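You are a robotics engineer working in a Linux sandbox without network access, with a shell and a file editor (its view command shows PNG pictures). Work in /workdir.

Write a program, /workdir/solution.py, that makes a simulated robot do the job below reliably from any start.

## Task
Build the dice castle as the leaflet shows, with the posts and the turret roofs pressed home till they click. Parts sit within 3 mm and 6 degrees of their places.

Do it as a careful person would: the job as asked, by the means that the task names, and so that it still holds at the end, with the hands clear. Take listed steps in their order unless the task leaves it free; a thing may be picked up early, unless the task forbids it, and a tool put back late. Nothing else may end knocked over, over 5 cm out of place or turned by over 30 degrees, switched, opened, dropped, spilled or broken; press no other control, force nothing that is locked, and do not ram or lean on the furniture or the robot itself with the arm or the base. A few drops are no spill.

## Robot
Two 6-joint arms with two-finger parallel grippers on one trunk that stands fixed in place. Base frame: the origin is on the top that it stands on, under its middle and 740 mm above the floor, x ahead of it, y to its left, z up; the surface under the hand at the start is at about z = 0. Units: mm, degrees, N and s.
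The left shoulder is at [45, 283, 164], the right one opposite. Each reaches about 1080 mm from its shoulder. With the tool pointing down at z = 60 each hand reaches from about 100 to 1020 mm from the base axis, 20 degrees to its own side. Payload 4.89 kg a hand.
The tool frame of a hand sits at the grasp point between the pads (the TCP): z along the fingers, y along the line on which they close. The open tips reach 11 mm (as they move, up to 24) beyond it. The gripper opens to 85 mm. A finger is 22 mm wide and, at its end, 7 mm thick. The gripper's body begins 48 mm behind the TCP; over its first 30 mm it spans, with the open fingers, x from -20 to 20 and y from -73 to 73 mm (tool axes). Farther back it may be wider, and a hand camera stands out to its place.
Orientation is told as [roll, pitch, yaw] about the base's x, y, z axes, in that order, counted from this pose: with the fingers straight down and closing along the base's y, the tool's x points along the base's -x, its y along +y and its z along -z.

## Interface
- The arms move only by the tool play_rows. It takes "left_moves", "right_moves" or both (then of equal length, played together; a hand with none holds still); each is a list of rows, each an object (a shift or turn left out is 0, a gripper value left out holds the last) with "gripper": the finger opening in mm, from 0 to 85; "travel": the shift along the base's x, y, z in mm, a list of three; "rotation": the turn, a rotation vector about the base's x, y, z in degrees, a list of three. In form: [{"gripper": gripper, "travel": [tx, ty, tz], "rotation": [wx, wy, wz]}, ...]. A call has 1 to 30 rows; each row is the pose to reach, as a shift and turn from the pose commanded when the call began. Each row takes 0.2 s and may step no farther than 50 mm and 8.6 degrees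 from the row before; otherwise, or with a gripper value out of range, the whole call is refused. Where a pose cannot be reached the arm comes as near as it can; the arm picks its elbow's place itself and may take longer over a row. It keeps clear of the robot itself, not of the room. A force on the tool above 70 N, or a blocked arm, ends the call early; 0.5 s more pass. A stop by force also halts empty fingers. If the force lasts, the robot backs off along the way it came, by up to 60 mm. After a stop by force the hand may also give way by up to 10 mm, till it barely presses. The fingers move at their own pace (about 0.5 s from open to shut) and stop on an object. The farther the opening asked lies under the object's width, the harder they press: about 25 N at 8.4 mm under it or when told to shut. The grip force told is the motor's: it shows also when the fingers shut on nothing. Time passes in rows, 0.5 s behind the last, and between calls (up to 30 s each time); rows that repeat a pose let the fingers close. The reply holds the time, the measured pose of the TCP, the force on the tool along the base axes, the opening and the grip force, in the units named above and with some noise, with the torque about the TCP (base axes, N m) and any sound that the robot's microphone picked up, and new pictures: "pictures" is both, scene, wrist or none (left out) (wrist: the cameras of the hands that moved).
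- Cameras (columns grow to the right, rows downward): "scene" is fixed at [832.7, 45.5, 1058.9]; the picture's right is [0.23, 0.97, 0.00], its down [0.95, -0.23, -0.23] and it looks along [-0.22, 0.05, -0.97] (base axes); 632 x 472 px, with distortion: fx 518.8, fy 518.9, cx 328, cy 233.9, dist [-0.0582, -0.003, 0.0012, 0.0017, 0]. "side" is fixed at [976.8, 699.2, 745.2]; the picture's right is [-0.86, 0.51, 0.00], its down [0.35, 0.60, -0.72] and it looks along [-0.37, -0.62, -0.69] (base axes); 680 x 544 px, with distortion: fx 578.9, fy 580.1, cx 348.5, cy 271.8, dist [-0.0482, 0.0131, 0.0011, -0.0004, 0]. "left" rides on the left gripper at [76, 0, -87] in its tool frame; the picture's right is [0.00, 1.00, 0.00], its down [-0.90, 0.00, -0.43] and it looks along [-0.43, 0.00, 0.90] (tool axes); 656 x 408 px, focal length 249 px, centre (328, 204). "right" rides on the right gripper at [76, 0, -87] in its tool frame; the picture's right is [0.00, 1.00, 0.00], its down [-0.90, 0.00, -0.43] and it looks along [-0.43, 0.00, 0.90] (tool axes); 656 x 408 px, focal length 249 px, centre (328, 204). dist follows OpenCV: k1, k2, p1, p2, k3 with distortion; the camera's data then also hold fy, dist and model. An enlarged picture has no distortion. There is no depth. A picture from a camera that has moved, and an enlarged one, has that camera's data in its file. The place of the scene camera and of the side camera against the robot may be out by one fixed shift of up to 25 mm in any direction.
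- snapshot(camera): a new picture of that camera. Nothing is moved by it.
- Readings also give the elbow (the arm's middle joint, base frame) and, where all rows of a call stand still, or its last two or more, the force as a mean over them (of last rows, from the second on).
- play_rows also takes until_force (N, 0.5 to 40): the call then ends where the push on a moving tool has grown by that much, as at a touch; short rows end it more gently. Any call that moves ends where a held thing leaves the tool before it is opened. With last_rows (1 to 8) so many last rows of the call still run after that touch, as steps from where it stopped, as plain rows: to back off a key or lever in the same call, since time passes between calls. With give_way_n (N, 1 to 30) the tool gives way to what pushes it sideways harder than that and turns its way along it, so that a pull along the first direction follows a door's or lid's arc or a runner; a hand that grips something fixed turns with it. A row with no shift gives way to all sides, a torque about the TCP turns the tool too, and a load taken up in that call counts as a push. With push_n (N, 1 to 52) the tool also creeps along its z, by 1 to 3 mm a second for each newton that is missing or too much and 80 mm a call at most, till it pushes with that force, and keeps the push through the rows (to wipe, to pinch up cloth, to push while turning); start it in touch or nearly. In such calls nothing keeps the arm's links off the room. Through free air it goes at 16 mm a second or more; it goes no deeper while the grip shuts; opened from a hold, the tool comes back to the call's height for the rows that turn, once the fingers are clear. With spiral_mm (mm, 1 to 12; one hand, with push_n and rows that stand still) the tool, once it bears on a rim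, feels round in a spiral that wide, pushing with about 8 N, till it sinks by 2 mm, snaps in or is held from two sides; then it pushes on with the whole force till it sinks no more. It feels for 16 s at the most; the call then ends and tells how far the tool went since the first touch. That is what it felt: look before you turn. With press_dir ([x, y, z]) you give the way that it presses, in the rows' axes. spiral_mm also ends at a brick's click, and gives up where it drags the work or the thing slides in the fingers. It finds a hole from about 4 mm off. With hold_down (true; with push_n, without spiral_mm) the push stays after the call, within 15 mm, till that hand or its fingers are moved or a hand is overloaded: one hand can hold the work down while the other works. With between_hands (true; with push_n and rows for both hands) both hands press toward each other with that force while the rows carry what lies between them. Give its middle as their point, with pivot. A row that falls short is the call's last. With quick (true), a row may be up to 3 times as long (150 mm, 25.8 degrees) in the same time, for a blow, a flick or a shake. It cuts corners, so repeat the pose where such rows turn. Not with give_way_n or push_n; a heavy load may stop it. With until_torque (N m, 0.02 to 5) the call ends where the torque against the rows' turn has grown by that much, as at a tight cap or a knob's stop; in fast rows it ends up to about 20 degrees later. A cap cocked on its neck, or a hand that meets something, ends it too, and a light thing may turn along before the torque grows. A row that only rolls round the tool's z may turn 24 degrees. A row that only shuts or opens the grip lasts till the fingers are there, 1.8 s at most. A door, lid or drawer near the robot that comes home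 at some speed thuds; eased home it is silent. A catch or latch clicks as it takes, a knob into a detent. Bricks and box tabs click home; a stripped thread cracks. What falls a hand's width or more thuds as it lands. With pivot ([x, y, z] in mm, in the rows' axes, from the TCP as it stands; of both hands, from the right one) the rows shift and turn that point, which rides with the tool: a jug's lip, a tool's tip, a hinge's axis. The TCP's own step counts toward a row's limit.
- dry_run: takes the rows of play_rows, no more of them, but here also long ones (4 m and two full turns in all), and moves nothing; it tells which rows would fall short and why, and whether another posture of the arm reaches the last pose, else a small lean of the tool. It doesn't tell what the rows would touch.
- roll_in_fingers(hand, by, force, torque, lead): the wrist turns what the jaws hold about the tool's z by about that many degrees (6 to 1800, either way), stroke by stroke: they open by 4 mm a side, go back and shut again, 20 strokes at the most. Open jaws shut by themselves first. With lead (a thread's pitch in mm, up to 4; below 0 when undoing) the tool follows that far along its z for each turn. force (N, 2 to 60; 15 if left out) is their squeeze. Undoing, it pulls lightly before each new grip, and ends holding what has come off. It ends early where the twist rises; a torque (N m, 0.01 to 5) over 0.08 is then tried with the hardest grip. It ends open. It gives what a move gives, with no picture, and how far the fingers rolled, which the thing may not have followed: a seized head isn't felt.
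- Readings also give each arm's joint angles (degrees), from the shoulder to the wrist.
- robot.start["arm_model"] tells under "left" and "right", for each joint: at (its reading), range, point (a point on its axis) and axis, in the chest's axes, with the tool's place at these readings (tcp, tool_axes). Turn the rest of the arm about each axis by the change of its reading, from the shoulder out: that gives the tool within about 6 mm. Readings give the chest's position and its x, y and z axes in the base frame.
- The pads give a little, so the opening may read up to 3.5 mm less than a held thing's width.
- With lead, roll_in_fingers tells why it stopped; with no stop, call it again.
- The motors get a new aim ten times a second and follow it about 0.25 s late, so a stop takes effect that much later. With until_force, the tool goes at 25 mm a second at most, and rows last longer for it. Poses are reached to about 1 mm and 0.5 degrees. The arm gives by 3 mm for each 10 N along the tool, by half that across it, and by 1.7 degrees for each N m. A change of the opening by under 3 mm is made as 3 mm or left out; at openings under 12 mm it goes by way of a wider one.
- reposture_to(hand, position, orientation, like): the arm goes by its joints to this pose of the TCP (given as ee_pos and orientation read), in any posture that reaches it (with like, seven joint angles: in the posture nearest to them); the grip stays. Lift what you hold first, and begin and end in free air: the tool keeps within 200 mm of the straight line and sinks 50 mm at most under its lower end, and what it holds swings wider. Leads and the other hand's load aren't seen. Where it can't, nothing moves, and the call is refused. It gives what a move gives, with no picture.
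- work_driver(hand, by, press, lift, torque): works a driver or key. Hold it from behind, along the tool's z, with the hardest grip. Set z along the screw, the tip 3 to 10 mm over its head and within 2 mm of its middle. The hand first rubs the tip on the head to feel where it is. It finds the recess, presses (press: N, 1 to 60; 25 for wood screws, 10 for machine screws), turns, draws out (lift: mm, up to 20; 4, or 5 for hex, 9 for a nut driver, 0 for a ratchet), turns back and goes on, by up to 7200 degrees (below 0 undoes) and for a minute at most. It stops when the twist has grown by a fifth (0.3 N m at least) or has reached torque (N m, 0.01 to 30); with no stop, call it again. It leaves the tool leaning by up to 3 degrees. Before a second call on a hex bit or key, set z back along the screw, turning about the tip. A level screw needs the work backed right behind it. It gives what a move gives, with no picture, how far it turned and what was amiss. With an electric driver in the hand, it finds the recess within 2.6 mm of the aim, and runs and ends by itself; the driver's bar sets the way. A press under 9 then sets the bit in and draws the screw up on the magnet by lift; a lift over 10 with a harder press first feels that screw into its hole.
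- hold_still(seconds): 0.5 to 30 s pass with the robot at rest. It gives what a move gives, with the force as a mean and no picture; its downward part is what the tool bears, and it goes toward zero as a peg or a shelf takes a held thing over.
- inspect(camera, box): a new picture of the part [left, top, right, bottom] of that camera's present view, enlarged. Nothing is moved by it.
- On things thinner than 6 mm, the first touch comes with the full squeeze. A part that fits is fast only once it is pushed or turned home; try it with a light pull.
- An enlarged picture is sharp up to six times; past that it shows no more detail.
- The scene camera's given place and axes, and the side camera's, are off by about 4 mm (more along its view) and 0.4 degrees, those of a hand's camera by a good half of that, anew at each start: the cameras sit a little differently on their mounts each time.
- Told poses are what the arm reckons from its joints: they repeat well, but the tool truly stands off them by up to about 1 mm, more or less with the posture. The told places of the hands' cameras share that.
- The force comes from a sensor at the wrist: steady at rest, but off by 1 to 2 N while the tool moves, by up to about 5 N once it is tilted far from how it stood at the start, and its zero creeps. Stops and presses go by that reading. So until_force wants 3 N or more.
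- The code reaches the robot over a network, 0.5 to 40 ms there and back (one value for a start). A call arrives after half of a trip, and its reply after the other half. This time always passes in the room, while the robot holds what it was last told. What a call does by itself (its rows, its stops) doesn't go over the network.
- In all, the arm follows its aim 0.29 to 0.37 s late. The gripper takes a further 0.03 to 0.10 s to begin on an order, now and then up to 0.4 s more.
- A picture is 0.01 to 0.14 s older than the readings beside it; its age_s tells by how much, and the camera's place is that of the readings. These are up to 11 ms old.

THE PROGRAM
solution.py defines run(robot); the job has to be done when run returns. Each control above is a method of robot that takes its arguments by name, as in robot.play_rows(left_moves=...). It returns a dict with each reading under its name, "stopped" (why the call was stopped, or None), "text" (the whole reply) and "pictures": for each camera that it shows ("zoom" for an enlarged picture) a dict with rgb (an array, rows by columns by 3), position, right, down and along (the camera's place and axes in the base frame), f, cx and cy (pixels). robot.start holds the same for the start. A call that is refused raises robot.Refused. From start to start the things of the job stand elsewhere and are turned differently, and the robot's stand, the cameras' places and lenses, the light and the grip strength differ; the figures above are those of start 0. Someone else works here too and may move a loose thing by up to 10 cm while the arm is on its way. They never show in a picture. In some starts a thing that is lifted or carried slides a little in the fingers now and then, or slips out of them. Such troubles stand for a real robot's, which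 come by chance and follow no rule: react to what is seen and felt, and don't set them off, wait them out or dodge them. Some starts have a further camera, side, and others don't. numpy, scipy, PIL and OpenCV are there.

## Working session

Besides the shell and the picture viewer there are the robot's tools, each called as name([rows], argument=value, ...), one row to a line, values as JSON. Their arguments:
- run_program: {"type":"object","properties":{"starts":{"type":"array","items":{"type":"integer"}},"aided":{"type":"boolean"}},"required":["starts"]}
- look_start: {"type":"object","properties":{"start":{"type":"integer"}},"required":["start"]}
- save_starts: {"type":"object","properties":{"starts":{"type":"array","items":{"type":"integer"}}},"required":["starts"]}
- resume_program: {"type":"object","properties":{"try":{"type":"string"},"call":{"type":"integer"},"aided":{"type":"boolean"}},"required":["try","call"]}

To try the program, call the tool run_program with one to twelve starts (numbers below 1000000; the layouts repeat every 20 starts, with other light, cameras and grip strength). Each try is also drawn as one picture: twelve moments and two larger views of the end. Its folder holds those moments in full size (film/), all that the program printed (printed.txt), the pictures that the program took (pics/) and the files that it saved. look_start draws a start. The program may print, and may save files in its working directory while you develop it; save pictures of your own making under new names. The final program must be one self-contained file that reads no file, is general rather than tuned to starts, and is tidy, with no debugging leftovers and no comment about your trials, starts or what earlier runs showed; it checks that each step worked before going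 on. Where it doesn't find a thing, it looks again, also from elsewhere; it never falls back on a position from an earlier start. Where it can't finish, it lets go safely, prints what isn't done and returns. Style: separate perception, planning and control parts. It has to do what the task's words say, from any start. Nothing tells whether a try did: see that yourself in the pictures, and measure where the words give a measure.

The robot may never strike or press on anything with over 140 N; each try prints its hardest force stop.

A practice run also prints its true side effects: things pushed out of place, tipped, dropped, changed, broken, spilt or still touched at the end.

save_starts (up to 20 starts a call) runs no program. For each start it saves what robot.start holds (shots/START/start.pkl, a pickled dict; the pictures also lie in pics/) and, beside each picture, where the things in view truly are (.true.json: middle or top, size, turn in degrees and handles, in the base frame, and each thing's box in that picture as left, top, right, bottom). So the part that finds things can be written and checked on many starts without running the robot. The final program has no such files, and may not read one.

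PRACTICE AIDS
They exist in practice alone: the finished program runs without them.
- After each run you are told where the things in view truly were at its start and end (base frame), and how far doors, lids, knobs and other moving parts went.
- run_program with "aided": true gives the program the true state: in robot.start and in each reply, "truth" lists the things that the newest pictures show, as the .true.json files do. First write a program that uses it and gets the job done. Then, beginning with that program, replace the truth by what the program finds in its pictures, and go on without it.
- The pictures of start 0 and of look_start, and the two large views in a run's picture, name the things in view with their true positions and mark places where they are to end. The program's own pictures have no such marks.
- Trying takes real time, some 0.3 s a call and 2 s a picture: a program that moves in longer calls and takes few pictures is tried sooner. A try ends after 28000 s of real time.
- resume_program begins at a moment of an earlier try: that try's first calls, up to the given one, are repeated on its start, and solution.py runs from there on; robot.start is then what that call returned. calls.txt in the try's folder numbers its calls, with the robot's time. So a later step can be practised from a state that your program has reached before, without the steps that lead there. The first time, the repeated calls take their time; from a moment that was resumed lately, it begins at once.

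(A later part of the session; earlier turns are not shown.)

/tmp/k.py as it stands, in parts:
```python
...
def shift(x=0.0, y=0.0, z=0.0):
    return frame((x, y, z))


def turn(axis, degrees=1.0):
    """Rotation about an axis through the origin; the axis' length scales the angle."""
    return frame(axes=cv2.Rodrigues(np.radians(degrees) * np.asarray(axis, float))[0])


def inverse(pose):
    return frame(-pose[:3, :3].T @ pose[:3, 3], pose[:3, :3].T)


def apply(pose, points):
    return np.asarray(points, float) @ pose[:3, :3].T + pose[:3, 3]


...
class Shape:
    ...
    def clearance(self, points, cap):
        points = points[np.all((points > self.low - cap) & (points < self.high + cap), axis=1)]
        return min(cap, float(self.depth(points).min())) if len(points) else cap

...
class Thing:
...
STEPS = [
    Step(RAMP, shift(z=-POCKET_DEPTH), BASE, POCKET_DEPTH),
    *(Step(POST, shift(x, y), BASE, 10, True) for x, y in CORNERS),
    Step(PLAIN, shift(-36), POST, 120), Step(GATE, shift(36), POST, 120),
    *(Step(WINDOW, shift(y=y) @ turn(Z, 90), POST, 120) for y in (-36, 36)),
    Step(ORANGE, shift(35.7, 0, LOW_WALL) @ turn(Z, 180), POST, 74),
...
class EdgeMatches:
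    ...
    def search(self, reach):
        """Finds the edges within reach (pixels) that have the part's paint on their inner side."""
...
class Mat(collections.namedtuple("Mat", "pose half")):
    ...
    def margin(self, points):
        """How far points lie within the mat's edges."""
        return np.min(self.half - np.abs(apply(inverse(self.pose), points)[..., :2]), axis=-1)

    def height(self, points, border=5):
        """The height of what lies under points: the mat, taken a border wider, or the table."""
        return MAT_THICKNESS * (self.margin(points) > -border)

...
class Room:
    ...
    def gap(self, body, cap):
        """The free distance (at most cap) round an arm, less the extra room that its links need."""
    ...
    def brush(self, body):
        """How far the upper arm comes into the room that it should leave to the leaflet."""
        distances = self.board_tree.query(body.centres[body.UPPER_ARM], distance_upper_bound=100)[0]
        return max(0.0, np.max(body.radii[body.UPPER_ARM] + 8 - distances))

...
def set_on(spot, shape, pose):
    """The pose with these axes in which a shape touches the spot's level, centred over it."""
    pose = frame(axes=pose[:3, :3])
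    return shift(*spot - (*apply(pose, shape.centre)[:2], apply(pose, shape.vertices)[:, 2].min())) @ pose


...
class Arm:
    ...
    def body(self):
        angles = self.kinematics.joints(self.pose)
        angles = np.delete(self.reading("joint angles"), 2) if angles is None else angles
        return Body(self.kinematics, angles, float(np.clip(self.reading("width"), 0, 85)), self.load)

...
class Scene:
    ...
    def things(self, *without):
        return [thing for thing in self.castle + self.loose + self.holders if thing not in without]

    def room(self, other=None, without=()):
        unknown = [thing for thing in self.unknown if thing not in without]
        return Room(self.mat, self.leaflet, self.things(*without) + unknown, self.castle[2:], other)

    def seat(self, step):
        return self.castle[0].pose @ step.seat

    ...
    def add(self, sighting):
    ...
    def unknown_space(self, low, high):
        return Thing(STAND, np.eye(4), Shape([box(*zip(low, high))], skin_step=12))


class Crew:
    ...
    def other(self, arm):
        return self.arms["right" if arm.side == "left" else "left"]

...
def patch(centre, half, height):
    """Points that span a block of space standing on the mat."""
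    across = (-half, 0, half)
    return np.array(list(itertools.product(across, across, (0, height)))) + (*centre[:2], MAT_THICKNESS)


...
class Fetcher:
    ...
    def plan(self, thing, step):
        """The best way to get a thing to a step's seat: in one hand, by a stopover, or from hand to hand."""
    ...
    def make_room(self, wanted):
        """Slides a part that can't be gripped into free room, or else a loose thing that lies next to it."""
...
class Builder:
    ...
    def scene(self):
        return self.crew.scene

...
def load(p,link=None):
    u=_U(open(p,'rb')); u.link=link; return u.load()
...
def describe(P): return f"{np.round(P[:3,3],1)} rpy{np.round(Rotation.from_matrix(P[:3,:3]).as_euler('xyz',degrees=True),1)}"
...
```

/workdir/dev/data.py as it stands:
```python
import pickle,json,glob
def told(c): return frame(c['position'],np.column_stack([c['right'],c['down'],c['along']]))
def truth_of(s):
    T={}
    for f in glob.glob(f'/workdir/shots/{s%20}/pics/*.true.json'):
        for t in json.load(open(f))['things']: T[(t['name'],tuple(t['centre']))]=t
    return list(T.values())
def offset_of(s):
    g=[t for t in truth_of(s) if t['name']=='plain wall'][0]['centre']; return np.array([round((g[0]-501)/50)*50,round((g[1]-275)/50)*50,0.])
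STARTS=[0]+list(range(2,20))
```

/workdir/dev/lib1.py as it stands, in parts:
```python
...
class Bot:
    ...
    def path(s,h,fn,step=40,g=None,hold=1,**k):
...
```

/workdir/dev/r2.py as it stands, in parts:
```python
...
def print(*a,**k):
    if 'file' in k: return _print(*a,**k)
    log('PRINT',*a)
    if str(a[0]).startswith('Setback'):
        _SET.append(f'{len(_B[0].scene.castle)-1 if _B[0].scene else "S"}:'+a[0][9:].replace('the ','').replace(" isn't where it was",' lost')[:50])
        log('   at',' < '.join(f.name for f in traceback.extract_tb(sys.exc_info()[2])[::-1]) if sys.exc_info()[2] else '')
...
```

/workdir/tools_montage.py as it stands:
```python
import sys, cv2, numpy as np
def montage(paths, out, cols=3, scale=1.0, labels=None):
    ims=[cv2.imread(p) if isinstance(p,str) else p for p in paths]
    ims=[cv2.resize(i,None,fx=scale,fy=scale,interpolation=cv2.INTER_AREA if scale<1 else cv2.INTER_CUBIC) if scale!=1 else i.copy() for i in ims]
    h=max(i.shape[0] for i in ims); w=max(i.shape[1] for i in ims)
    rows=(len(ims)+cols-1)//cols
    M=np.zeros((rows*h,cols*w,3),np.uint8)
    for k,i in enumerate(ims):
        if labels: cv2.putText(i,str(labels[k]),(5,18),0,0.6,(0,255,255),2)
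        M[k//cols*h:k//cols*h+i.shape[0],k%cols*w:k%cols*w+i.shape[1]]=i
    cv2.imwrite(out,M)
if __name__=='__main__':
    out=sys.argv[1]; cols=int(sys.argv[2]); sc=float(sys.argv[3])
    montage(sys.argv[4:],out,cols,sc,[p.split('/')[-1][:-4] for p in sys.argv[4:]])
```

```bash
cd /workdir; cat dev/build.sh; sed -n 60,200p dev/hooks.py; cat dev/trace.py | head -70; sed -n 325,350p runs/052_start18/calls.txt | cut -c1-150; cat src/h_control.py | sed -n 1,232p
```

```text
cd /workdir; (cat src/*.py; sed "s#open('log.txt','a')#sys.stdout#" dev/hooks.py; cat dev/data.py dev/dbg2.py) > /tmp/k.py

# ---- dev tracing: logs calls, fits and truth; saves states for resume_program ----
import traceback
exec(open('/workdir/dev/dbg2.py').read().split('def survey_views')[0])
_N=[0]; _PIC=[0]; _TRUTH=[None]; _ON=[True]
NAMES={'dice ramp':'ramp','battlement ring':'ring','corner post':'post','turret roof':'roof'}
_ocall=Link.call
def _call(self,name,**a):
    _N[0]+=1
    try: r=_ocall(self,name,**a)
    except Setback as e:
        log('REFUSED',name,e); raise
    if r.get('truth'): _TRUTH[0]=r['truth']
    if name!='inspect':
        side='left' if 'left_moves' in a else 'right'
        opts={k:v for k,v in a.items() if not k.endswith('_moves')}
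        extra=[l for l in r['text'].split('\n') if not l.startswith(('left_','right_','t:','chest','left joints','right joints')) and l.strip()]
        if opts or extra:
            log(f"  #{_N[0]} t{r.get('t')} {side[0]} {opts} pos{r.get(side+'_ee_pos')} F{r.get(side+'_wrist_force')} w{r.get(side+'_width')}",' / '.join(extra).replace('the force on the tool changed by as much as was asked','TOUCH').split('; the commanded pose')[0][:260],r.get('sound',r.get('sounds','')))
    return r
Link.call=_call
_ofit=Fit.__init__
def _fit(self,group,unc,views,others=(),*a,**k):
    _ofit(self,group,unc,views,others,*a,**k)
    who=sys._getframe(1).f_code.co_name
    if who in('_sightings','find_leaflet','calibrate','_place_leaflet') or not _ON[0]: return
    g=[tuple(m) for m in group]; shape=g[0][0]
    name=next((v.name for v in _NAMED.values() if isinstance(v,Kind) and (v.shape is shape or v.rests[-1][1] is shape)),'?')
    c=apply(self.pose,shape.centre); tw=twist_between(g[0][1],self.pose,apply(g[0][1],shape.centre))
    if name=='base' and len(views)==1 and unc[0,0]<1.5: 
        log(f"    own sup{self.support:.2f} d{np.round(tw,1)}"); return
    _PIC[0]+=1
    sd=np.sqrt(np.diag(self.covariance))
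    log(f"   fit{_PIC[0]} {who} {name} v{len(views)} sup{self.support:.2f} d{np.round(tw,1)} sd{np.round(sd,1)}")
    if len(views)<=3:
        moved=[(s,self.motion@p) for s,p in g]
        ims=[overlay(v,moved+[tuple(o) for o in others if np.linalg.norm(apply(tuple(o)[1],tuple(o)[0].centre)-c)<130]) for v in views]
        cv2.imwrite(f'fit{_PIC[0]:03d}.jpg',np.hstack(ims),[1,80])
Fit.__init__=_fit
def save_state(B,label):
    dump((B,_N[0],{k:v for k,v in B.crew.link.readings.items() if k not in('pictures','truth')},B.crew.link.clicks),f'state_{label}.pkl'); log(f'STATE {label} call {_N[0]} t {B.crew.link.readings["t"]}')
def builder_for(robot):
    if robot.start['t']>0:
        B,n,*more=load(open('/workdir/dev/resume.txt').read().strip(),Link(robot)); _N[0]=n
        B.crew.link.clicks=more[1] if more else B.scene.clicks_due
        B.fitter.__dict__.setdefault('silent',0); B.scene.__dict__.setdefault("origins",B.fetcher.__dict__.get("origins",[]))
        return B,True
    return Builder(robot),False
def truth_near(thing):
    c=[t for t in _TRUTH[0] or [] if NAMES.get(t['name'],t['name'])==thing.kind.name]
    if not c: return None
    t=min(c,key=lambda t:np.linalg.norm(t['centre']-thing.centre))
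    return f"truth-model {np.round(t['centre']-thing.centre,1)} tilt {t.get('tilt')} turn {t.get('turn')}"
np.set_printoptions(suppress=True,linewidth=200)
325 1207.0 s play_rows
326 1210.8 s play_rows
327 1214.8 s play_rows
328 1216.7 s play_rows
329 1217.9 s play_rows
330 1219.3 s play_rows
331 1243.5 s snapshot
332 1274.7 s play_rows
333 1305.9 s play_rows
334 1337.2 s play_rows
335 1368.4 s play_rows
336 1399.6 s play_rows
337 1430.9 s play_rows
338 1462.1 s play_rows
339 1493.3 s play_rows
340 1529.1 s play_rows
341 1529.2 s inspect
342 1540.0 s play_rows
343 1540.1 s inspect
344 1546.1 s play_rows
345 1546.1 s inspect
346 1551.8 s play_rows
347 1551.8 s inspect
348 1559.4 s snapshot
349 1564.0 s play_rows
350 1567.2 s play_rows


# ======================================================================================
# Control: one arm with its gripper and camera
# ======================================================================================

class Setback(Exception):
    """Something did not go as planned; the job looks again and retries."""


class NoWay(Setback):
    """An arm can't get to where it is wanted."""


class Lost(Setback):
    """A thing isn't where it was last seen."""

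    def __init__(self, thing):
        super().__init__(f"the {thing.kind.name} isn't where it was")
        self.thing = thing


def camera_pose(picture):
    axes = np.column_stack([picture["right"], picture["down"], picture["along"]])
    return frame(picture["position"], Rotation.from_matrix(axes).as_matrix())


def fixed_view(picture, screens):
    """The view of a camera that stands in the room, freed of its distortion."""
    lens = np.array([[picture["f"], 0, picture["cx"] - 0.5], [0, picture["f"], picture["cy"] - 0.5], [0, 0, 1]])
    rgb = cv2.undistort(picture["rgb"], lens, np.array(picture.get("dist", np.zeros(5)), float))
    return View({**picture, "rgb": rgb}, camera_pose(picture), mat_colour([picture]), screens)


def eased(rows):
    """Shares of the way, row by row, that start and end gently; rows is the count needed at full speed."""
    count = int(np.ceil(rows)) + 2
    speeds = np.minimum(np.minimum(np.arange(count) + 1, count - np.arange(count)) / 2.5, 1)
    return np.cumsum(speeds) / speeds.sum()


class Link:
    """The calls to the robot, and its latest readings."""

    def __init__(self, robot):
        self.robot, self.readings = robot, robot.start
        self.clicks = 0         # how many parts have been heard to snap home and not to pop out again

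    def call(self, name, **arguments):
        try:
            reply = getattr(self.robot, name)(**arguments)
        except self.robot.Refused as refusal:
            raise Setback(f"the robot refused a call: {refusal}") from refusal
        if "left_ee_pos" in reply:
            self.readings = reply
        for line in reply.get("text", "").splitlines():
            if line.startswith("heard:"):
                self.clicks += line.count("snap") + line.count("click") - line.count("pop")
        return reply


class Arm:
    """Rows are reckoned from the measured pose, so each move also takes up the error that the last one left."""

    ROW_MM, ROW_DEGREES = 44, 7.6
    PRESS_NEWTONS = 30
    STIFFNESS = 2.0     # newtons for each millimetre that the hand gives upward
    SPLAY = 0.125       # how far the hand gives outward for each millimetre that it gives upward

    def __init__(self, link, side):
        self.link, self.side, start = link, side, link.readings
        self.kinematics = Kinematics(start["arm_model"][side], np.array(start["chest position"]))
        picture = start["pictures"][side]
        self.mount = inverse(self.pose) @ camera_pose(picture)
        self.lens = View(picture, np.eye(4), None)
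        self.mat_colour = mat_colour([picture])
        self.load = None        # the Thing in the fingers, posed in the tool's frame
        self.tare = np.zeros(3)     # the force that was read in free air before the latest touch

    def reading(self, name):
        return self.link.readings[f"{self.side}_{name}"]

    @property
    def pose(self):
        axes = Rotation.from_euler("xyz", self.reading("orientation"), degrees=True).as_matrix()
        return frame(self.reading("ee_pos"), axes) @ HAND_DOWN

    @property
    def body(self):
        angles = self.kinematics.joints(self.pose)
        angles = np.delete(self.reading("joint angles"), 2) if angles is None else angles
        return Body(self.kinematics, angles, float(np.clip(self.reading("width"), 0, 85)), self.load)

    def play(self, poses, opening=None, **options):
        origin = self.pose
        rows = [{"travel": (pose[:3, 3] - origin[:3, 3]).tolist(), "rotation": turn_between(origin, pose).tolist()}
                for pose in poses]
        if opening is not None:
            rows[0]["gripper"] = float(opening)
        reply = self.link.call("play_rows", **{f"{self.side}_moves": rows}, **options)
        self.check_load()
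        if reply["stopped"] and not options:
            raise Setback(f"the {self.side} arm was stopped: {reply['stopped']}")
        if not reply["stopped"] and np.any(np.greater(gap_between(self.pose, poses[-1]), (9, 4))):
            raise NoWay(f"the {self.side} arm fell short")
        return reply

    @property
    def carried(self):
        """The thing in the fingers, posed in the base frame."""
        return Thing(self.load.kind, self.pose @ self.load.pose)

    def check_load(self):
        if self.load and self.reading("width") < 1:
            dropped, self.load = self.carried, None
            raise Lost(dropped)

    def _rows(self, path):
        """Eased rows along a path, which gives a pose for each share of the way."""
        shares = np.linspace(0, 1, 25)
        poses = [path(share) for share in shares]
        steps = [max(mm / self.ROW_MM, degrees / self.ROW_DEGREES) + 1e-6
                 for mm, degrees in map(gap_between, poses, poses[1:])]
        progress = np.concatenate([[0], np.cumsum(steps)])
        legs = int(progress[-1] // 18) + 1
        return [[path(np.interp((leg + share) / legs * progress[-1], progress, shares))
                 for share in eased(progress[-1] / legs)] for leg in range(legs)]

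    def follow(self, corners, opening=None):
        """Moves through the corners of a route."""
        rows = []
        for start, end in zip(corners, corners[1:]):
            if np.abs(end - start).max() > 0.05:
                angles = self.kinematics.leg(start, end)
                for leg in self._rows(lambda share: self.kinematics.chain(angles(share))[0]):
                    if rows and (len(rows) + len(leg) > 29 or max(gap_between(self.pose, p)[1] for p in leg) > 170):
                        self.play(rows, opening)
                        rows = []
                    rows += leg
        self.play(rows or [self.pose], opening)

    def line(self, goal, opening=None):
        start = self.pose
        for leg in self._rows(lambda share: blend(start, goal, share)):
            self.play(leg, opening)

    def feel(self, start, goal, newtons, first=0, last=10):
        """Follows a line till something pushes back, creeping along its first and last millimetres."""
        length, self.tare = gap_between(start, goal)[0], np.array(self.reading("wrist_force"))
        first, last = min(first, length / 2), min(last, length / 2)
        marks = np.unique(np.concatenate([
            np.linspace(0, first, int(first / 1.3) + 1), np.linspace(first, length - last, int(length / 40) + 2),
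            np.linspace(length - last, length, int(last / 1.3) + 1)]))
        return self.play([blend(start, goal, mark / length) for mark in marks], until_force=newtons)

    @property
    def force(self):
        return self.reading("wrist_force") - self.tare

    def giving(self, depth):
        """The order that loads the arm by so much of its give, downward, and leaves the tool where it is."""
        return -depth * (Z + self.SPLAY * unit((self.pose[:3, 3] - self.body.centres[0]) * (1, 1, 0)))

    def nudge(self, travel, shares=(1, 1, 1)):
        """Shifts the commanded pose; against something firm that changes the force rather than the place."""
        rows = [{"travel": (share * travel).tolist()} for share in shares]
        self.link.call("play_rows", **{f"{self.side}_moves": rows})

    def press_load(self, depth):
        """From a touch, presses the part in hand down till it clicks, or in full, and eases off again.

        A push from the side would lever it out of its catch, so each step also steers away from any.
        """
        start, ordered, clicks, calm = self.pose[:3, 3], np.zeros(3), self.link.clicks, 0
        for _ in range(14):
            sideways, missing = np.hypot(*self.force[:2]), self.PRESS_NEWTONS - self.force[2]
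            is_home = self.link.clicks > clicks or start[2] - self.pose[2, 3] > depth
            calm += sideways < 0.8 and missing < 3
            if calm == 2 or (is_home and sideways < 1.2):
                break
            step = np.clip(0.2 * self.force, -0.6, 0.6) * (1, 1, 0)
            step += self.giving(np.clip(0.45 * missing, 0, 3.5 * (not is_home)))
            self.nudge(step)
            ordered += step
        self.nudge(0.85 * (self.pose[:3, 3] - start - ordered))

    def press_tips(self, newtons):
        """From a touch, presses down that hard and comes back the same way; tells whether no catch popped then."""
        top, ordered, depth, ramp = self.pose[2, 3], np.zeros(3), 0, (0.25, 0.5, 0.75, 1, 1)
        order = lambda depth: self.giving(depth) + (self.pose[2, 3] - top) * Z
        for _ in range(4):
            if self.force[2] < newtons - 2.5 and self.pose[2, 3] > top - 6:
                depth += min((newtons - self.force[2]) / self.STIFFNESS, 8)
                step = order(depth) - ordered
                self.nudge(step, ramp)
                ordered += step
        clicks = self.link.clicks
        self.nudge(order(-4) - ordered, ramp)
        return self.link.clicks >= clicks

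    def grip(self, opening):
        self.play([self.pose] * 2, opening)
        return self.reading("width")

    def shut_on(self, width):
        """Tells whether the fingers get hold of something that wide.

        On a wide thing they first shut only part way, since tips that miss it would reach on into the mat.
        """
        return all(-4 < self.grip(opening) - width < 2.5 for opening in ((width - 9, 0) if width > 30 else (0,)))

    def let_go(self):
        """Opens the fingers and draws back along them."""
        self.load = None
        self.grip(min(self.reading("width") + 14, 85))
        self.back_off()

    def back_off(self):
        self.line(self.pose @ shift(z=-HOVER))

    def look(self, points, screens):
        """An enlarged picture that holds these points, as far as they are in the camera's view."""
        tool, lens = self.pose, self.lens
        pixels = np.clip(lens.project(apply(inverse(tool @ self.mount), points)), 0, lens.size)
        low, high = pixels.min(axis=0), pixels.max(axis=0)
        size = lens.size * np.clip(np.max((high - low + 12) / lens.size), 1 / 6, 1)
        corner = np.clip((low + high - size) / 2, 0, lens.size - size)
        box = [int(value) for value in (*corner, *np.minimum(np.ceil(corner + size), lens.size))]
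        picture = self.link.call("inspect", camera=self.side, box=box)["pictures"]["zoom"]
        view = View(picture, tool @ self.mount, self.mat_colour, self.body.screens(own_camera=True)[:1] + screens)
        view.side, view.tool = self.side, tool
        return view
```

```bash
cd /workdir; cat > dev/sim.py <<'E'
# offline kinematic harness
exec(open('/tmp/k.py').read())
np.set_printoptions(suppress=True,linewidth=200,precision=1)
class FakeLink:
    def __init__(s): s.readings=None; s.clicks=0; s.n=0
    def call(s,name,**a):
        r=dict(s.readings); r['stopped']=None; s.n+=1
        for side in('left','right'):
            rows=a.get(side+'_moves')
            if rows:
                r[side+'_ee_pos']=list(np.add(r[side+'_ee_pos'],rows[-1]['travel']))
                R=Rotation.from_rotvec(rows[-1].get('rotation',[0,0,0]),degrees=True)*Rotation.from_euler('xyz',r[side+'_orientation'],degrees=True)
                r[side+'_orientation']=list(R.as_euler('xyz',degrees=True))
                for row in rows:
                    if 'gripper' in row: r[side+'_width']=row['gripper']
        s.readings=r; return r
def state(p):
    L=FakeLink(); B,n,rd,*c=load(p,L); L.readings=rd; return B
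E
sh dev/build.sh; cat > /tmp/t1.py <<'E'
exec(open('/workdir/dev/sim.py').read())
B=state('/workdir/runs/052_start18/state_4a3.pkl'); C=B.crew
for s,a in C.arms.items():
    r=B.scene.room(C.other(a).body); print(s,describe(a.pose),a.body.angles,'gap',r.gap(a.body,20),'brush',r.brush(a.body))
for t in B.scene.things()+B.scene.lost: print(t.kind.name,t.centre)
th=B.scene.lost[-1]
pts=patch(th.centre,155,130); B.scene.unknown=[B.scene.unknown_space(pts.min(0),pts.max(0))]
for s,a in C.arms.items():
    r=B.scene.room(C.other(a).body); print(s,'gap',r.gap(a.body,20),a.body.lowest)
E
python3 /tmp/t1.py
```

```text
left [442.4 103.2  86. ] rpy[-179.7   -0.2   59.7] [ 24.1  10.9 119.3 129.9  90.2 -96.2] gap 20 brush 0.0
right [ 614.8 -194.8  275.7] rpy[-179.9    0.1 -179.9] [ 9.2 13.1 85.8 99.  90.1  9.1] gap 20 brush 0.0
base [628.3  35.1  19. ]
ramp [582.6  35.1  30. ]
post [546.6  -0.9  75. ]
post [546.6  71.1  75. ]
post [618.6  -0.9  75. ]
plain wall [499.4 274.8  56. ]
gate wall [499.7 175.1  56. ]
window wall [529.8 359.8  61.5]
window wall [528.6 420.   61.5]
banner [729.5 184.9  44. ]
banner [729.8 285.3  44. ]
orange baffle [601.2 417.1  26.8]
yellow baffle [631.2 285.1  58.3]
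ring [ 420.4 -242.6    7. ]
roof [643.2 -56.5  14.6]
roof [ 606.4 -214.3   22.9]
roof [ 729.8 -284.9   23.3]
roof [419.2 116.5   8.9]
stand [499.6 -95.4  11. ]
stand [ 499.7 -289.5   11. ]
stand [ 499.4 -160.3   11. ]
stand [ 500.7 -225.    11. ]
stand [499.4 274.8  14. ]
stand [499.7 175.1  14. ]
stand [529.8 359.8  14. ]
stand [528.6 420.   14. ]
stand [729.5 184.9  12. ]
stand [729.8 285.3  12. ]
stand [649.5 176.   38. ]
stand [614.5 285.2  37.1]
post [518.5  52.5  13.9]
left gap -2.3964894397081196 61.70603208217406
right gap 20 251.45100445832617
```

```bash
cd /workdir; for f in runs/*/log.txt; do if ! grep -q DROP $f; then grep -B400 -H "left the tool" $f >/dev/null && python3 - $f <<'E'
import sys,re
L=open(sys.argv[1]).read().split('\n'); step=''; lastgrip=''
for i,l in enumerate(L):
    if 'STEP' in l: step=l.split('STEP')[1]
    if 'left the tool' in l:
        m=re.search(r'pos(\[.*?\])',l); row=re.search(r'row (\d+)',l)
        at=next((x.split(' at ')[1][:60] for x in L[i:i+4] if '   at ' in x),'')
        s=next((x.split('->')[1][:70] for x in L[i:i+80] if ' search ' in x),'')
        print(sys.argv[1][5:-8],step,m and m.group(1),row and row.group(1),at.replace('check_load < play < ','')[:28],'|',s)
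E
fi; done 2>/dev/null | cut -c1-190
```

```text
010_start7  1 post [501.3, -110.2, 273.8] 6  | 
022_start23  3 post [550.2, -189.4, 234.4] 4 follow < travel < insert < m |  [('[ 549.5 -189.    16. ] rpy[0.  0.  0.3]', 'truth-model [ 0.5 -1.  
024_start30  5 plain wall [498.6, 373.6, 249.7] 5 follow < travel < insert < m |  [('[501.1 377.   23. ] rpy[-177.8   82.4 -178.3]', 'truth-model [ 1.4
024_start44  15 roof [620.9, -98.7, 236.1] 9 follow < travel < insert < m |  []
031_start57  13 roof [665.9, -168.2, 42.7] 14 feel < set_down < fetch < mo |  [ 643.7 -186.3   21.4] rpy[169.   63.9 -16.3] tilt 116 s0.86 truth-mo
031_start60  8 window wall [531.2, 360.9, 145.9] 3 line < take < fetch < mount  |  [530.2 360.4   6.3] rpy[ 0.2 -0.4 89.5] tilt 0 s0.81 truth-model [-0.
031_start60  12 roof [612.7, -151.4, 193.6] 26 follow < travel < set_down < |  [ 634.7 -189.    21.5] rpy[148.1  58.9 -96.3] tilt 116 s0.82 truth-mo
035_start65  10 yellow baffle [615.2, 285.5, 216.4] 6 follow < travel < insert < m |  [690.5 287.1  18.2] rpy[-179.8   51.2 -162.7] tilt 129 s0.75 truth-mo
036_start68  0 ramp [573.2, -96.8, 201.4] 7 follow < travel < insert < m |  [ 577.7 -106.2    6.3] rpy[ 0.3 -0.4  0.3] tilt 0 s0.85 truth-model [
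036_start68  15 roof [726.8, 61.1, 179.5] 9 follow < travel < set_down < |  [728.2  72.8  21. ] rpy[-165.1   64.1   64.1] tilt 115 s0.91 truth-mo
038_start75  15 roof [631.1, -25.3, 284.8] 23 follow < travel < insert < m |  [585.3 -43.5  12.1] rpy[-5.2 15.7 14.9] tilt 17 s0.72 truth-model [ 3
038_start80  17 banner [730.7, 281.0, 109.2] 1 play < follow < travel < aim |  [729.9 285.5  18.5] rpy[ 0.2  0.  -7.1] tilt 0 s0.73 truth-model [ 0.
038_start80  17 banner None 1 play < follow < travel < aim |  [729.9 285.5  18.5] rpy[ 0.2  0.  -7.1] tilt 0 s0.73 truth-model [ 0.
041_start85  7 window wall [617.6, 335.7, 287.8] 11 follow < travel < insert < m |  [581.9 421.2   6.7] rpy[ 0.1 -6.5 90.9] tilt 7 s0.76 truth-model [-0.
047_start99  5 plain wall [547.9, 386.4, 29.4] 2 play < grip < _grip < <genex | 
047_start99  5 plain wall None 2 play < grip < _grip < <genex | 
048_start99  [549.9, 386.1, 28.1] 2  | 
052_start18  1 post [544.4, -8.2, 287.2] 11 follow < travel < insert < m |  [516.  -35.7  14.7] rpy[-87.4  81.5   4.1] tilt 90 s0.78 truth-model 
052_start19  7 window wall [529.9, 459.8, 146.6] 3 line < take < fetch < mount  |  [530.1 460.9   6.4] rpy[ 0.1 -2.7 90.5] tilt 3 s0.77 truth-model [-0.
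052_start19  17 banner [717.4, 189.4, 244.0] 13 follow < travel < insert < m |  [727.6 239.1  13. ] rpy[ -85.    -0.4 -175.6] tilt 85 s0.70 truth-mod
```

```bash
cd /workdir; cat src/l_fit.py; cat dev/drop.py; cat dev/drops.txt
```

```text
# ======================================================================================
# The job: fitting a part to the castle
# ======================================================================================

STANDOFF = 3        # how far over its first contact a part is held for aiming


class Fitter:
    """Lines a part up with its seat by sight, lowers it by feel, and checks that it sits."""

    def __init__(self, crew):
        self.crew = crew
        self.silent = 0     # how many clicks are missing in spite of all pressing

    def tool_for(self, arm, step, height):
        return shift(z=height) @ self.crew.scene.seat(step) @ inverse(arm.load.pose)

    def can_fit(self, arm, step):
        """Whether the hand, as it holds the part, can bring it onto the seat."""
        room, empty = self.crew.scene.room(), arm.body.holding(arm.body.opening)
        bodies = [empty.at(self.tool_for(arm, step, height)) for height in (0, step.travel + LIFT)]
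        return all(body and room.gap(body, 2) > -1 and room.brush(body) < 45 for body in bodies)

    def bring_watcher(self, arm, step, anew):
        """Brings the other hand's camera to see the part at its entry; anew, from elsewhere than it stands.

        It looks along the line on which the fingers close, and so across the sight of the arm's own camera.
        """
        scene, watcher = self.crew.scene, self.crew.other(arm)
        tool = self.tool_for(arm, step, step.travel + STANDOFF)
        skin = apply(tool @ arm.load.pose, step.kind.shape.skin)
        points = skin[skin[:, 2] < skin[:, 2].min() + 40]
        points, target = points[::len(points) // 60 + 1], points.mean(axis=0)
        screens, present = scene.things() + [(arm.body.solids[0][0], tool)], (watcher.pose @ watcher.mount)[:3, 3]

        def merit(way):
            is_stale = anew and angle_between(way, present - target) < 25
            seen = np.mean(~covered(points, target + 220 * way, screens))
            return seen * abs(way @ tool[:3, 1]) * (0.5 if is_stale else 1)

        ways = sorted(itertools.starmap(bearing, itertools.product(range(0, 360, 20), (32, 18, 46))), key=merit)
        beside = [arm.body.at(self.tool_for(arm, step, height)) for height in (step.travel, step.travel + LIFT, 0)]
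        beside += [arm.body.holding(arm.body.opening + 18).at(self.tool_for(arm, step, 0) @ shift(z=-HOVER))]
        found = self.crew.aim(watcher, points, ways[:-36:-1], (210, 260), list(filter(None, beside)), hidden=0.7)
        return [watcher] if found else []

    def castle_views(self, arms, step, part):
        """Views of a part at its seat or over it, each set right against the parts that guide it."""
        scene = self.crew.scene
        entry = apply(shift(z=step.travel) @ scene.seat(step), step.kind.shape.vertices)
        entry = np.array([*entry.mean(axis=0)[:2], entry[:, 2].min()])
        around = entry + np.array(list(itertools.product((-42, 42), (-42, 42), (-22, 0))))
        views = [self.crew.look(arm, np.vstack([apply(part.pose, part.shape.vertices), around])) for arm in arms]
        others = scene.loose + scene.holders + [part]
        fit = Fit(scene.castle, spread((3, 3, 1), (0.2, 0.2, 1)), views, others, most=150, pivot=entry)
        if fit.support < 0.35:
            raise Lost(scene.castle[0])
        if np.hypot(*(apply(fit.motion, entry) - entry)[:2]) > 2.5:
            scene.move_castle(fit.pose)
            raise Setback("the castle has shifted")
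        guides = [thing for thing in scene.castle if thing.kind is step.guide]
        others += [thing for thing in scene.castle if thing not in guides]
        for view in views:
            view.camera = inverse(fit.motion) @ view.camera
            own = Fit(guides, spread(1, 0.25), [view], others, (0.6, 0.2, 0), pivot=entry)
            view.camera = inverse(own.motion) @ view.camera
        return views

    def sight_load(self, arm, watchers, step):
        """Sees how the part in hand stands to the castle; returns by how much that differs from what was thought."""
        part, others = arm.carried, self.crew.scene.things()
        views = self.castle_views([arm] + watchers, step, part)
        for scale in (1, 3):
            uncertainty = scale * spread((2.5, 1.5, 2.5), (1.2, 3, 1.2), arm.pose)
            fit = Fit([part], uncertainty, views, others, pivot=arm.pose[:3, 3])
            if fit.support > 0.45:
                arm.load.pose = inverse(arm.pose) @ fit.pose
                return np.linalg.norm(part.shape.vertices @ (fit.pose - part.pose)[:3, :3].T
                                      + (fit.pose - part.pose)[:3, 3], axis=1).max()
        arm.load.unseen += 1
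        raise Setback(f"the {step.kind.name} isn't seen in the fingers")

    def line_up(self, arm, watchers, step):
        """Brings the part to just over its entry, till the cameras show it there."""
        for _ in range(4):
            arm.line(self.tool_for(arm, step, step.travel + STANDOFF))
            if self.sight_load(arm, watchers, step) < 1.5:
                break

    def lower(self, arm, step, nudge):
        """Lowers the part by feel; tells whether it went in, as far as it goes without pressing."""
        top, bottom = (shift(*nudge) @ self.tool_for(arm, step, height) for height in (step.travel + STANDOFF, -5))
        arm.feel(top, bottom, 6, first=13, last=20)
        height = arm.carried.pose[2, 3] - self.crew.scene.seat(step)[2, 3]
        return height < (step.travel - 2.5 if step.clicks else 2)

    def insert(self, arm, step, is_retry):
        """Puts the part in hand on its seat and lets go; returns the arms whose cameras see it there."""
        crew = self.crew
        for count, nudge in enumerate(NUDGES):
            if count % 2 == 0:
                crew.travel(arm, self.tool_for(arm, step, step.travel + LIFT), onward=[self.tool_for(arm, step, 0)])
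                watchers = self.bring_watcher(arm, step, is_retry or count > 0)
                self.sight_load(arm, watchers, step)
            if not self.can_fit(arm, step):
                raise Setback(f"the {step.kind.name} has slid too far in the fingers")
            self.line_up(arm, watchers, step)
            if self.lower(arm, step, nudge):
                break
            arm.line(self.tool_for(arm, step, step.travel + 2 * STANDOFF))
        else:
            raise Setback(f"the {step.kind.name} doesn't go in")
        if step.kind is POST and angle_between(arm.pose[:3, 2], -Z) < 20:       # a leaning hand would push sideways
            arm.press_load(step.travel)
        arm.let_go()
        return [arm] + watchers

    def sight_part(self, step, arms):
        """The Fit of a part on its seat, from these arms' cameras as they stand, or else from new sides."""
        scene = self.crew.scene
        part = Thing(step.kind, scene.seat(step))
        seen = lambda views: Fit([part], spread((1.5, 1.5, 3), 2), views, scene.things())
        fit = seen(self.castle_views(arms, step, part)) if arms else None
        if fit is None or not sits(step, part.pose, fit):
            scene.unknown = [part]
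            views = []
            try:
                for azimuth in (20, 140, 260):
                    for view in self.crew.look_round(apply(part.pose, part.shape.vertices), [azimuth], 200, 55):
                        views += self.castle_views([self.crew.arms[view.side]], step, part)
            finally:
                scene.unknown = []
            fit = seen(views)
        return fit

    def press_corner(self, corner, newtons):
        """Presses down what stands at a corner of the tower with the tips of the shut fingers."""
        crew, base = self.crew, self.crew.scene.castle[0].pose
        points = np.vstack([apply(inverse(base) @ thing.pose, thing.shape.vertices) for thing in crew.scene.castle])
        height = points[np.hypot(*(points[:, :2] - corner).T) < 3][:, 2].max()
        top, room, options = apply(base, (*corner, height + fingertip(0))), crew.scene.room(), []
        for arm, heading in itertools.product(crew.arms.values(), range(0, 360, 30)):
            body = arm.body.holding(0).at(shift(*top + 10 * Z) @ turn(Z, heading) @ HAND_DOWN)
            if body and room.gap(body, 5) > 3:
                options.append((posture_cost(room, body) + stride(arm.body.angles, body.angles) / 700, arm, body.tool))
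        if not options:
            raise NoWay("the top of the tower can't be reached")
        _, arm, above = min(options, key=lambda option: option[0])
        crew.travel(arm, shift(z=LIFT) @ above, 0, [above])
        for _ in range(4):
            arm.line(above)
            if not arm.feel(above, shift(z=-16) @ above, 3, first=8, last=8)["stopped"] or arm.press_tips(newtons):
                break
        arm.line(above)

    def secure(self):
        """Presses the tower's corners in turn, the latest first, till every post and roof has clicked and stayed so."""
        scene, link = self.crew.scene, self.crew.link
        seats = [tuple(step.seat[:2, 3]) for step in STEPS[:len(scene.castle) - 1] if step.clicks]
        for newtons, corner in itertools.product((24, 24, 33, 33), dict.fromkeys(reversed(seats))):
            if link.clicks < scene.clicks_due - self.silent:
                self.press_corner(corner, newtons)
        self.silent = max(scene.clicks_due - link.clicks, 0)


def sits(step, seat, fit):
    """Whether a fit shows the part on its seat; one that clicks home may yet have to be pressed."""
    kind = step.kind
    miss = apply(fit.pose, kind.shape.centre) - apply(seat, kind.shape.centre)
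    miss[2] -= np.clip(miss[2], 0, step.clicks * (step.travel - 4))
    turned = gap_between(nearest_twin(kind, fit.pose, seat), seat)[1]
    leans = angle_between(fit.pose[:3, 2], Z)
    return fit.support > 0.4 and np.linalg.norm(miss) < 2.4 and (leans if kind.is_round else turned) < 5.5

# ---- dev: deliberate drops, to practise the recoveries ----
_dice=np.random.default_rng(int(os.getcwd().split('start')[-1].split('_')[0]) if 'start' in os.getcwd() else 0)
_TODO=set()
for _group,_count in eval(open('/workdir/dev/drops.txt').read()): _TODO|=set(int(i) for i in _dice.permutation(_group)[:_count])
_ROWS=[None]
_otake=Fetcher.take
def _take(self,reach,thing):
    arm=_otake(self,reach,thing); n=len(self.crew.scene.castle)-1
    if n in _TODO: _TODO.discard(n); _ROWS[0]=int(_dice.integers(3,15))
    return arm
Fetcher.take=_take
_oplay=Arm.play
def _play(self,poses,opening=None,**o):
    if _ROWS[0] is None or not self.load or o: return _oplay(self,poses,opening,**o)
    if len(poses)<_ROWS[0]:
        _ROWS[0]-=len(poses); return _oplay(self,poses,opening,**o)
    n,_ROWS[0]=_ROWS[0],None; origin=self.pose
    rows=[{"travel":(p[:3,3]-origin[:3,3]).tolist(),"rotation":turn_between(origin,p).tolist()} for p in poses[:n]]
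    rows[max(n-3,0)]["gripper"]=float(min(85,self.reading("width")+9))
    self.link.call("play_rows",**{f"{self.side}_moves":rows+rows[-1:]*2})
    log('DROP',self.load.kind.name,describe(self.carried.pose))
    self.link.call("hold_still",seconds=1.0)
    self.link.call("play_rows",**{f"{self.side}_moves":[{"gripper":float(min(85,self.reading("width")+12))}]*3})
    self.grip(0)
    raise Setback('drop did not work')
Arm.play=_play
_osearch=Surveyor.search_everywhere; _MISS=[0]
def _se(self,kind):
    t=_osearch(self,kind); _MISS[0]=0 if t else _MISS[0]+1
    if _MISS[0]>=3: raise RuntimeError('three empty sweeps')
    return t
Surveyor.search_everywhere=_se
[([1,2,3,4],2),([5,6,7,8],2),([0,9,10,11],1),([12,13,14,15],1),([16,17],1)]
```

```bash
cd /workdir; ls -d runs/05*/ runs/04*/ runs/038*/ | while read d; do echo -n "$d:$(ls $d | grep -c '^state_[0-9]*.pkl') "; done; echo
cat > dev/mc.py <<'E'
# usage: mc.py first last step,step,...   Monte-Carlo of planning for dropped parts
exec(open('/workdir/dev/sim.py').read())
RUNS=['052_start3','052_start19','038_start75','038_start80','041_start85']
def sample_case(seed,steps):
    dice=np.random.default_rng(seed)
    while True:
        n=int(dice.choice(steps)); run_=RUNS[dice.integers(len(RUNS))]
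        p=f'/workdir/runs/{run_}/state_{n}.pkl'
        if os.path.exists(p): break
    B=state(p); sc=B.scene; step=STEPS[n]; sc.__dict__.setdefault('origins',[])
    parts=[t for t in sc.loose if t.kind is step.kind]; old=parts[dice.integers(len(parts))]; sc.loose.remove(old)
    for t in sc.loose: t.examined=True
    room=sc.room(); kind=step.kind
    rests=[r for r,s in kind.rests if s is kind.shape]
    while True:
        spot=old.centre+dice.uniform()*(sc.seat(step)[:3,3]-old.centre)+dice.normal(size=3)*38
        spot[2]=sc.mat.height(spot,0)
        pose=set_on(spot,kind.shape,turn(Z,dice.uniform(0,360))@rests[dice.integers(len(rests))])
        t=Thing(kind,pose); sk=apply(pose,kind.shape.skin)
        if sc.mat.margin(spot)>5 and all(o.shape.clearance(apply(inverse(o.pose),sk),2)>0.5 for o in sc.things()) and kind.shape.clearance(apply(inverse(pose),room.points),2)>0.5: break
    t.examined=True; sc.loose=[o for o in sc.loose if o.kind is not kind or o.holder or True]+[t]
    return B,step,t,f'{run_}/{n}'
def solve(B,step,t):
    F=B.fetcher; out=[]
    def push(thing,plan):
        thing.pose=shift(*plan.slide)@thing.pose; out.append(f'push {thing.kind.name}{plan.slide[:2].round()}{plan.cost:.0f}')
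    F.push=push
    for i in range(5):
        p=F.plan(t,step)
        if p is None:
            try: F.make_room(t)
            except Setback: out.append('STUCK'); return False,out
        elif p.stopover is not None: t.pose=p.stopover; out.append(f'stop{p.cost:.0f}')
        else: out.append(f"{'hand' if p.give else 'carry'}{p.cost:.0f}"); return True,out
    return False,out
if __name__=='__main__':
    steps=eval('['+sys.argv[2]+']')
    for seed in eval(sys.argv[1]):
        B,step,t,name=sample_case(seed,steps); rel=apply(inverse(B.scene.castle[0].pose),t.centre); t0=time.time()
        ok,out=solve(B,step,t)
        print(seed,'OK  ' if ok else 'FAIL',name,step.kind.name,rel[:2].round(),' '.join(out),f'{time.time()-t0:.0f}s',flush=True)
E
(timeout 560 python3 dev/mc.py "range(0,200)" 1,2,3,4 > /tmp/mc_a.txt 2>&1 &) ; timeout 560 python3 dev/mc.py "range(1000,1300)" 0,5,6,7,8,9,10,11,12,13,14,15,16,17 > /tmp/mc_b.txt 2>&1; wc -l /tmp/mc_?.txt; grep -E "FAIL|push|Error" /tmp/mc_?.txt | cut -c1-200
```

```text
runs/038_start75/:19 runs/038_start80/:19 runs/040_start85/:0 runs/041_start85/:5 runs/042_start83/:19 runs/042_start87/:19 runs/042_start88/:10 runs/042_start98/:11 runs/042_start99/:6 runs/043_start98/:2 runs/044_start99/:0 runs/045_start99/:1 runs/046_start99/:0 runs/047_start99/:0 runs/048_start99/:0 runs/049_start99/:0 runs/050_start99/:0 runs/051_start99/:0 runs/052_start18/:5 runs/052_start19/:19 runs/052_start3/:19 
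  26 /tmp/mc_a.txt
  37 /tmp/mc_b.txt
  63 total
/tmp/mc_a.txt:9 OK   052_start19/4 post [ -80. -233.] push post[-14.  14.]2 hand6 38s
/tmp/mc_a.txt:16 OK   038_start75/3 post [-11. -73.] push roof[10. 17.]62 push post[-55.   0.]3 stop7 carry3 63s
/tmp/mc_b.txt:1008 OK   052_start3/8 window wall [-36. 253.] push window wall[ 18. -30.]2 hand6 13s
/tmp/mc_b.txt:1010 FAIL 052_start3/13 roof [-72.  41.] STUCK 26s
/tmp/mc_b.txt:1014 FAIL 038_start75/12 roof [-16. -85.] push roof[-19.   5.]57 push roof[-17.  10.]59 STUCK 115s
/tmp/mc_b.txt:1019 OK   052_start19/8 window wall [-24. 246.] push window wall[ -0. -55.]5 hand5 7s
/tmp/mc_b.txt:1023 OK   052_start19/7 window wall [ 23. 116.] push window wall[-53.  14.]12 hand13 21s
/tmp/mc_b.txt:1029 OK   041_start85/5 plain wall [-37. 124.] push plain wall[10. 17.]59 push plain wall[14. 53.]4 hand6 49s
/tmp/mc_b.txt:1036 OK   052_start19/9 orange baffle [ 21. 116.] push orange baffle[  5. -19.]59 push orange baffle[-34.   9.]-1 stop13 hand5 54s
```

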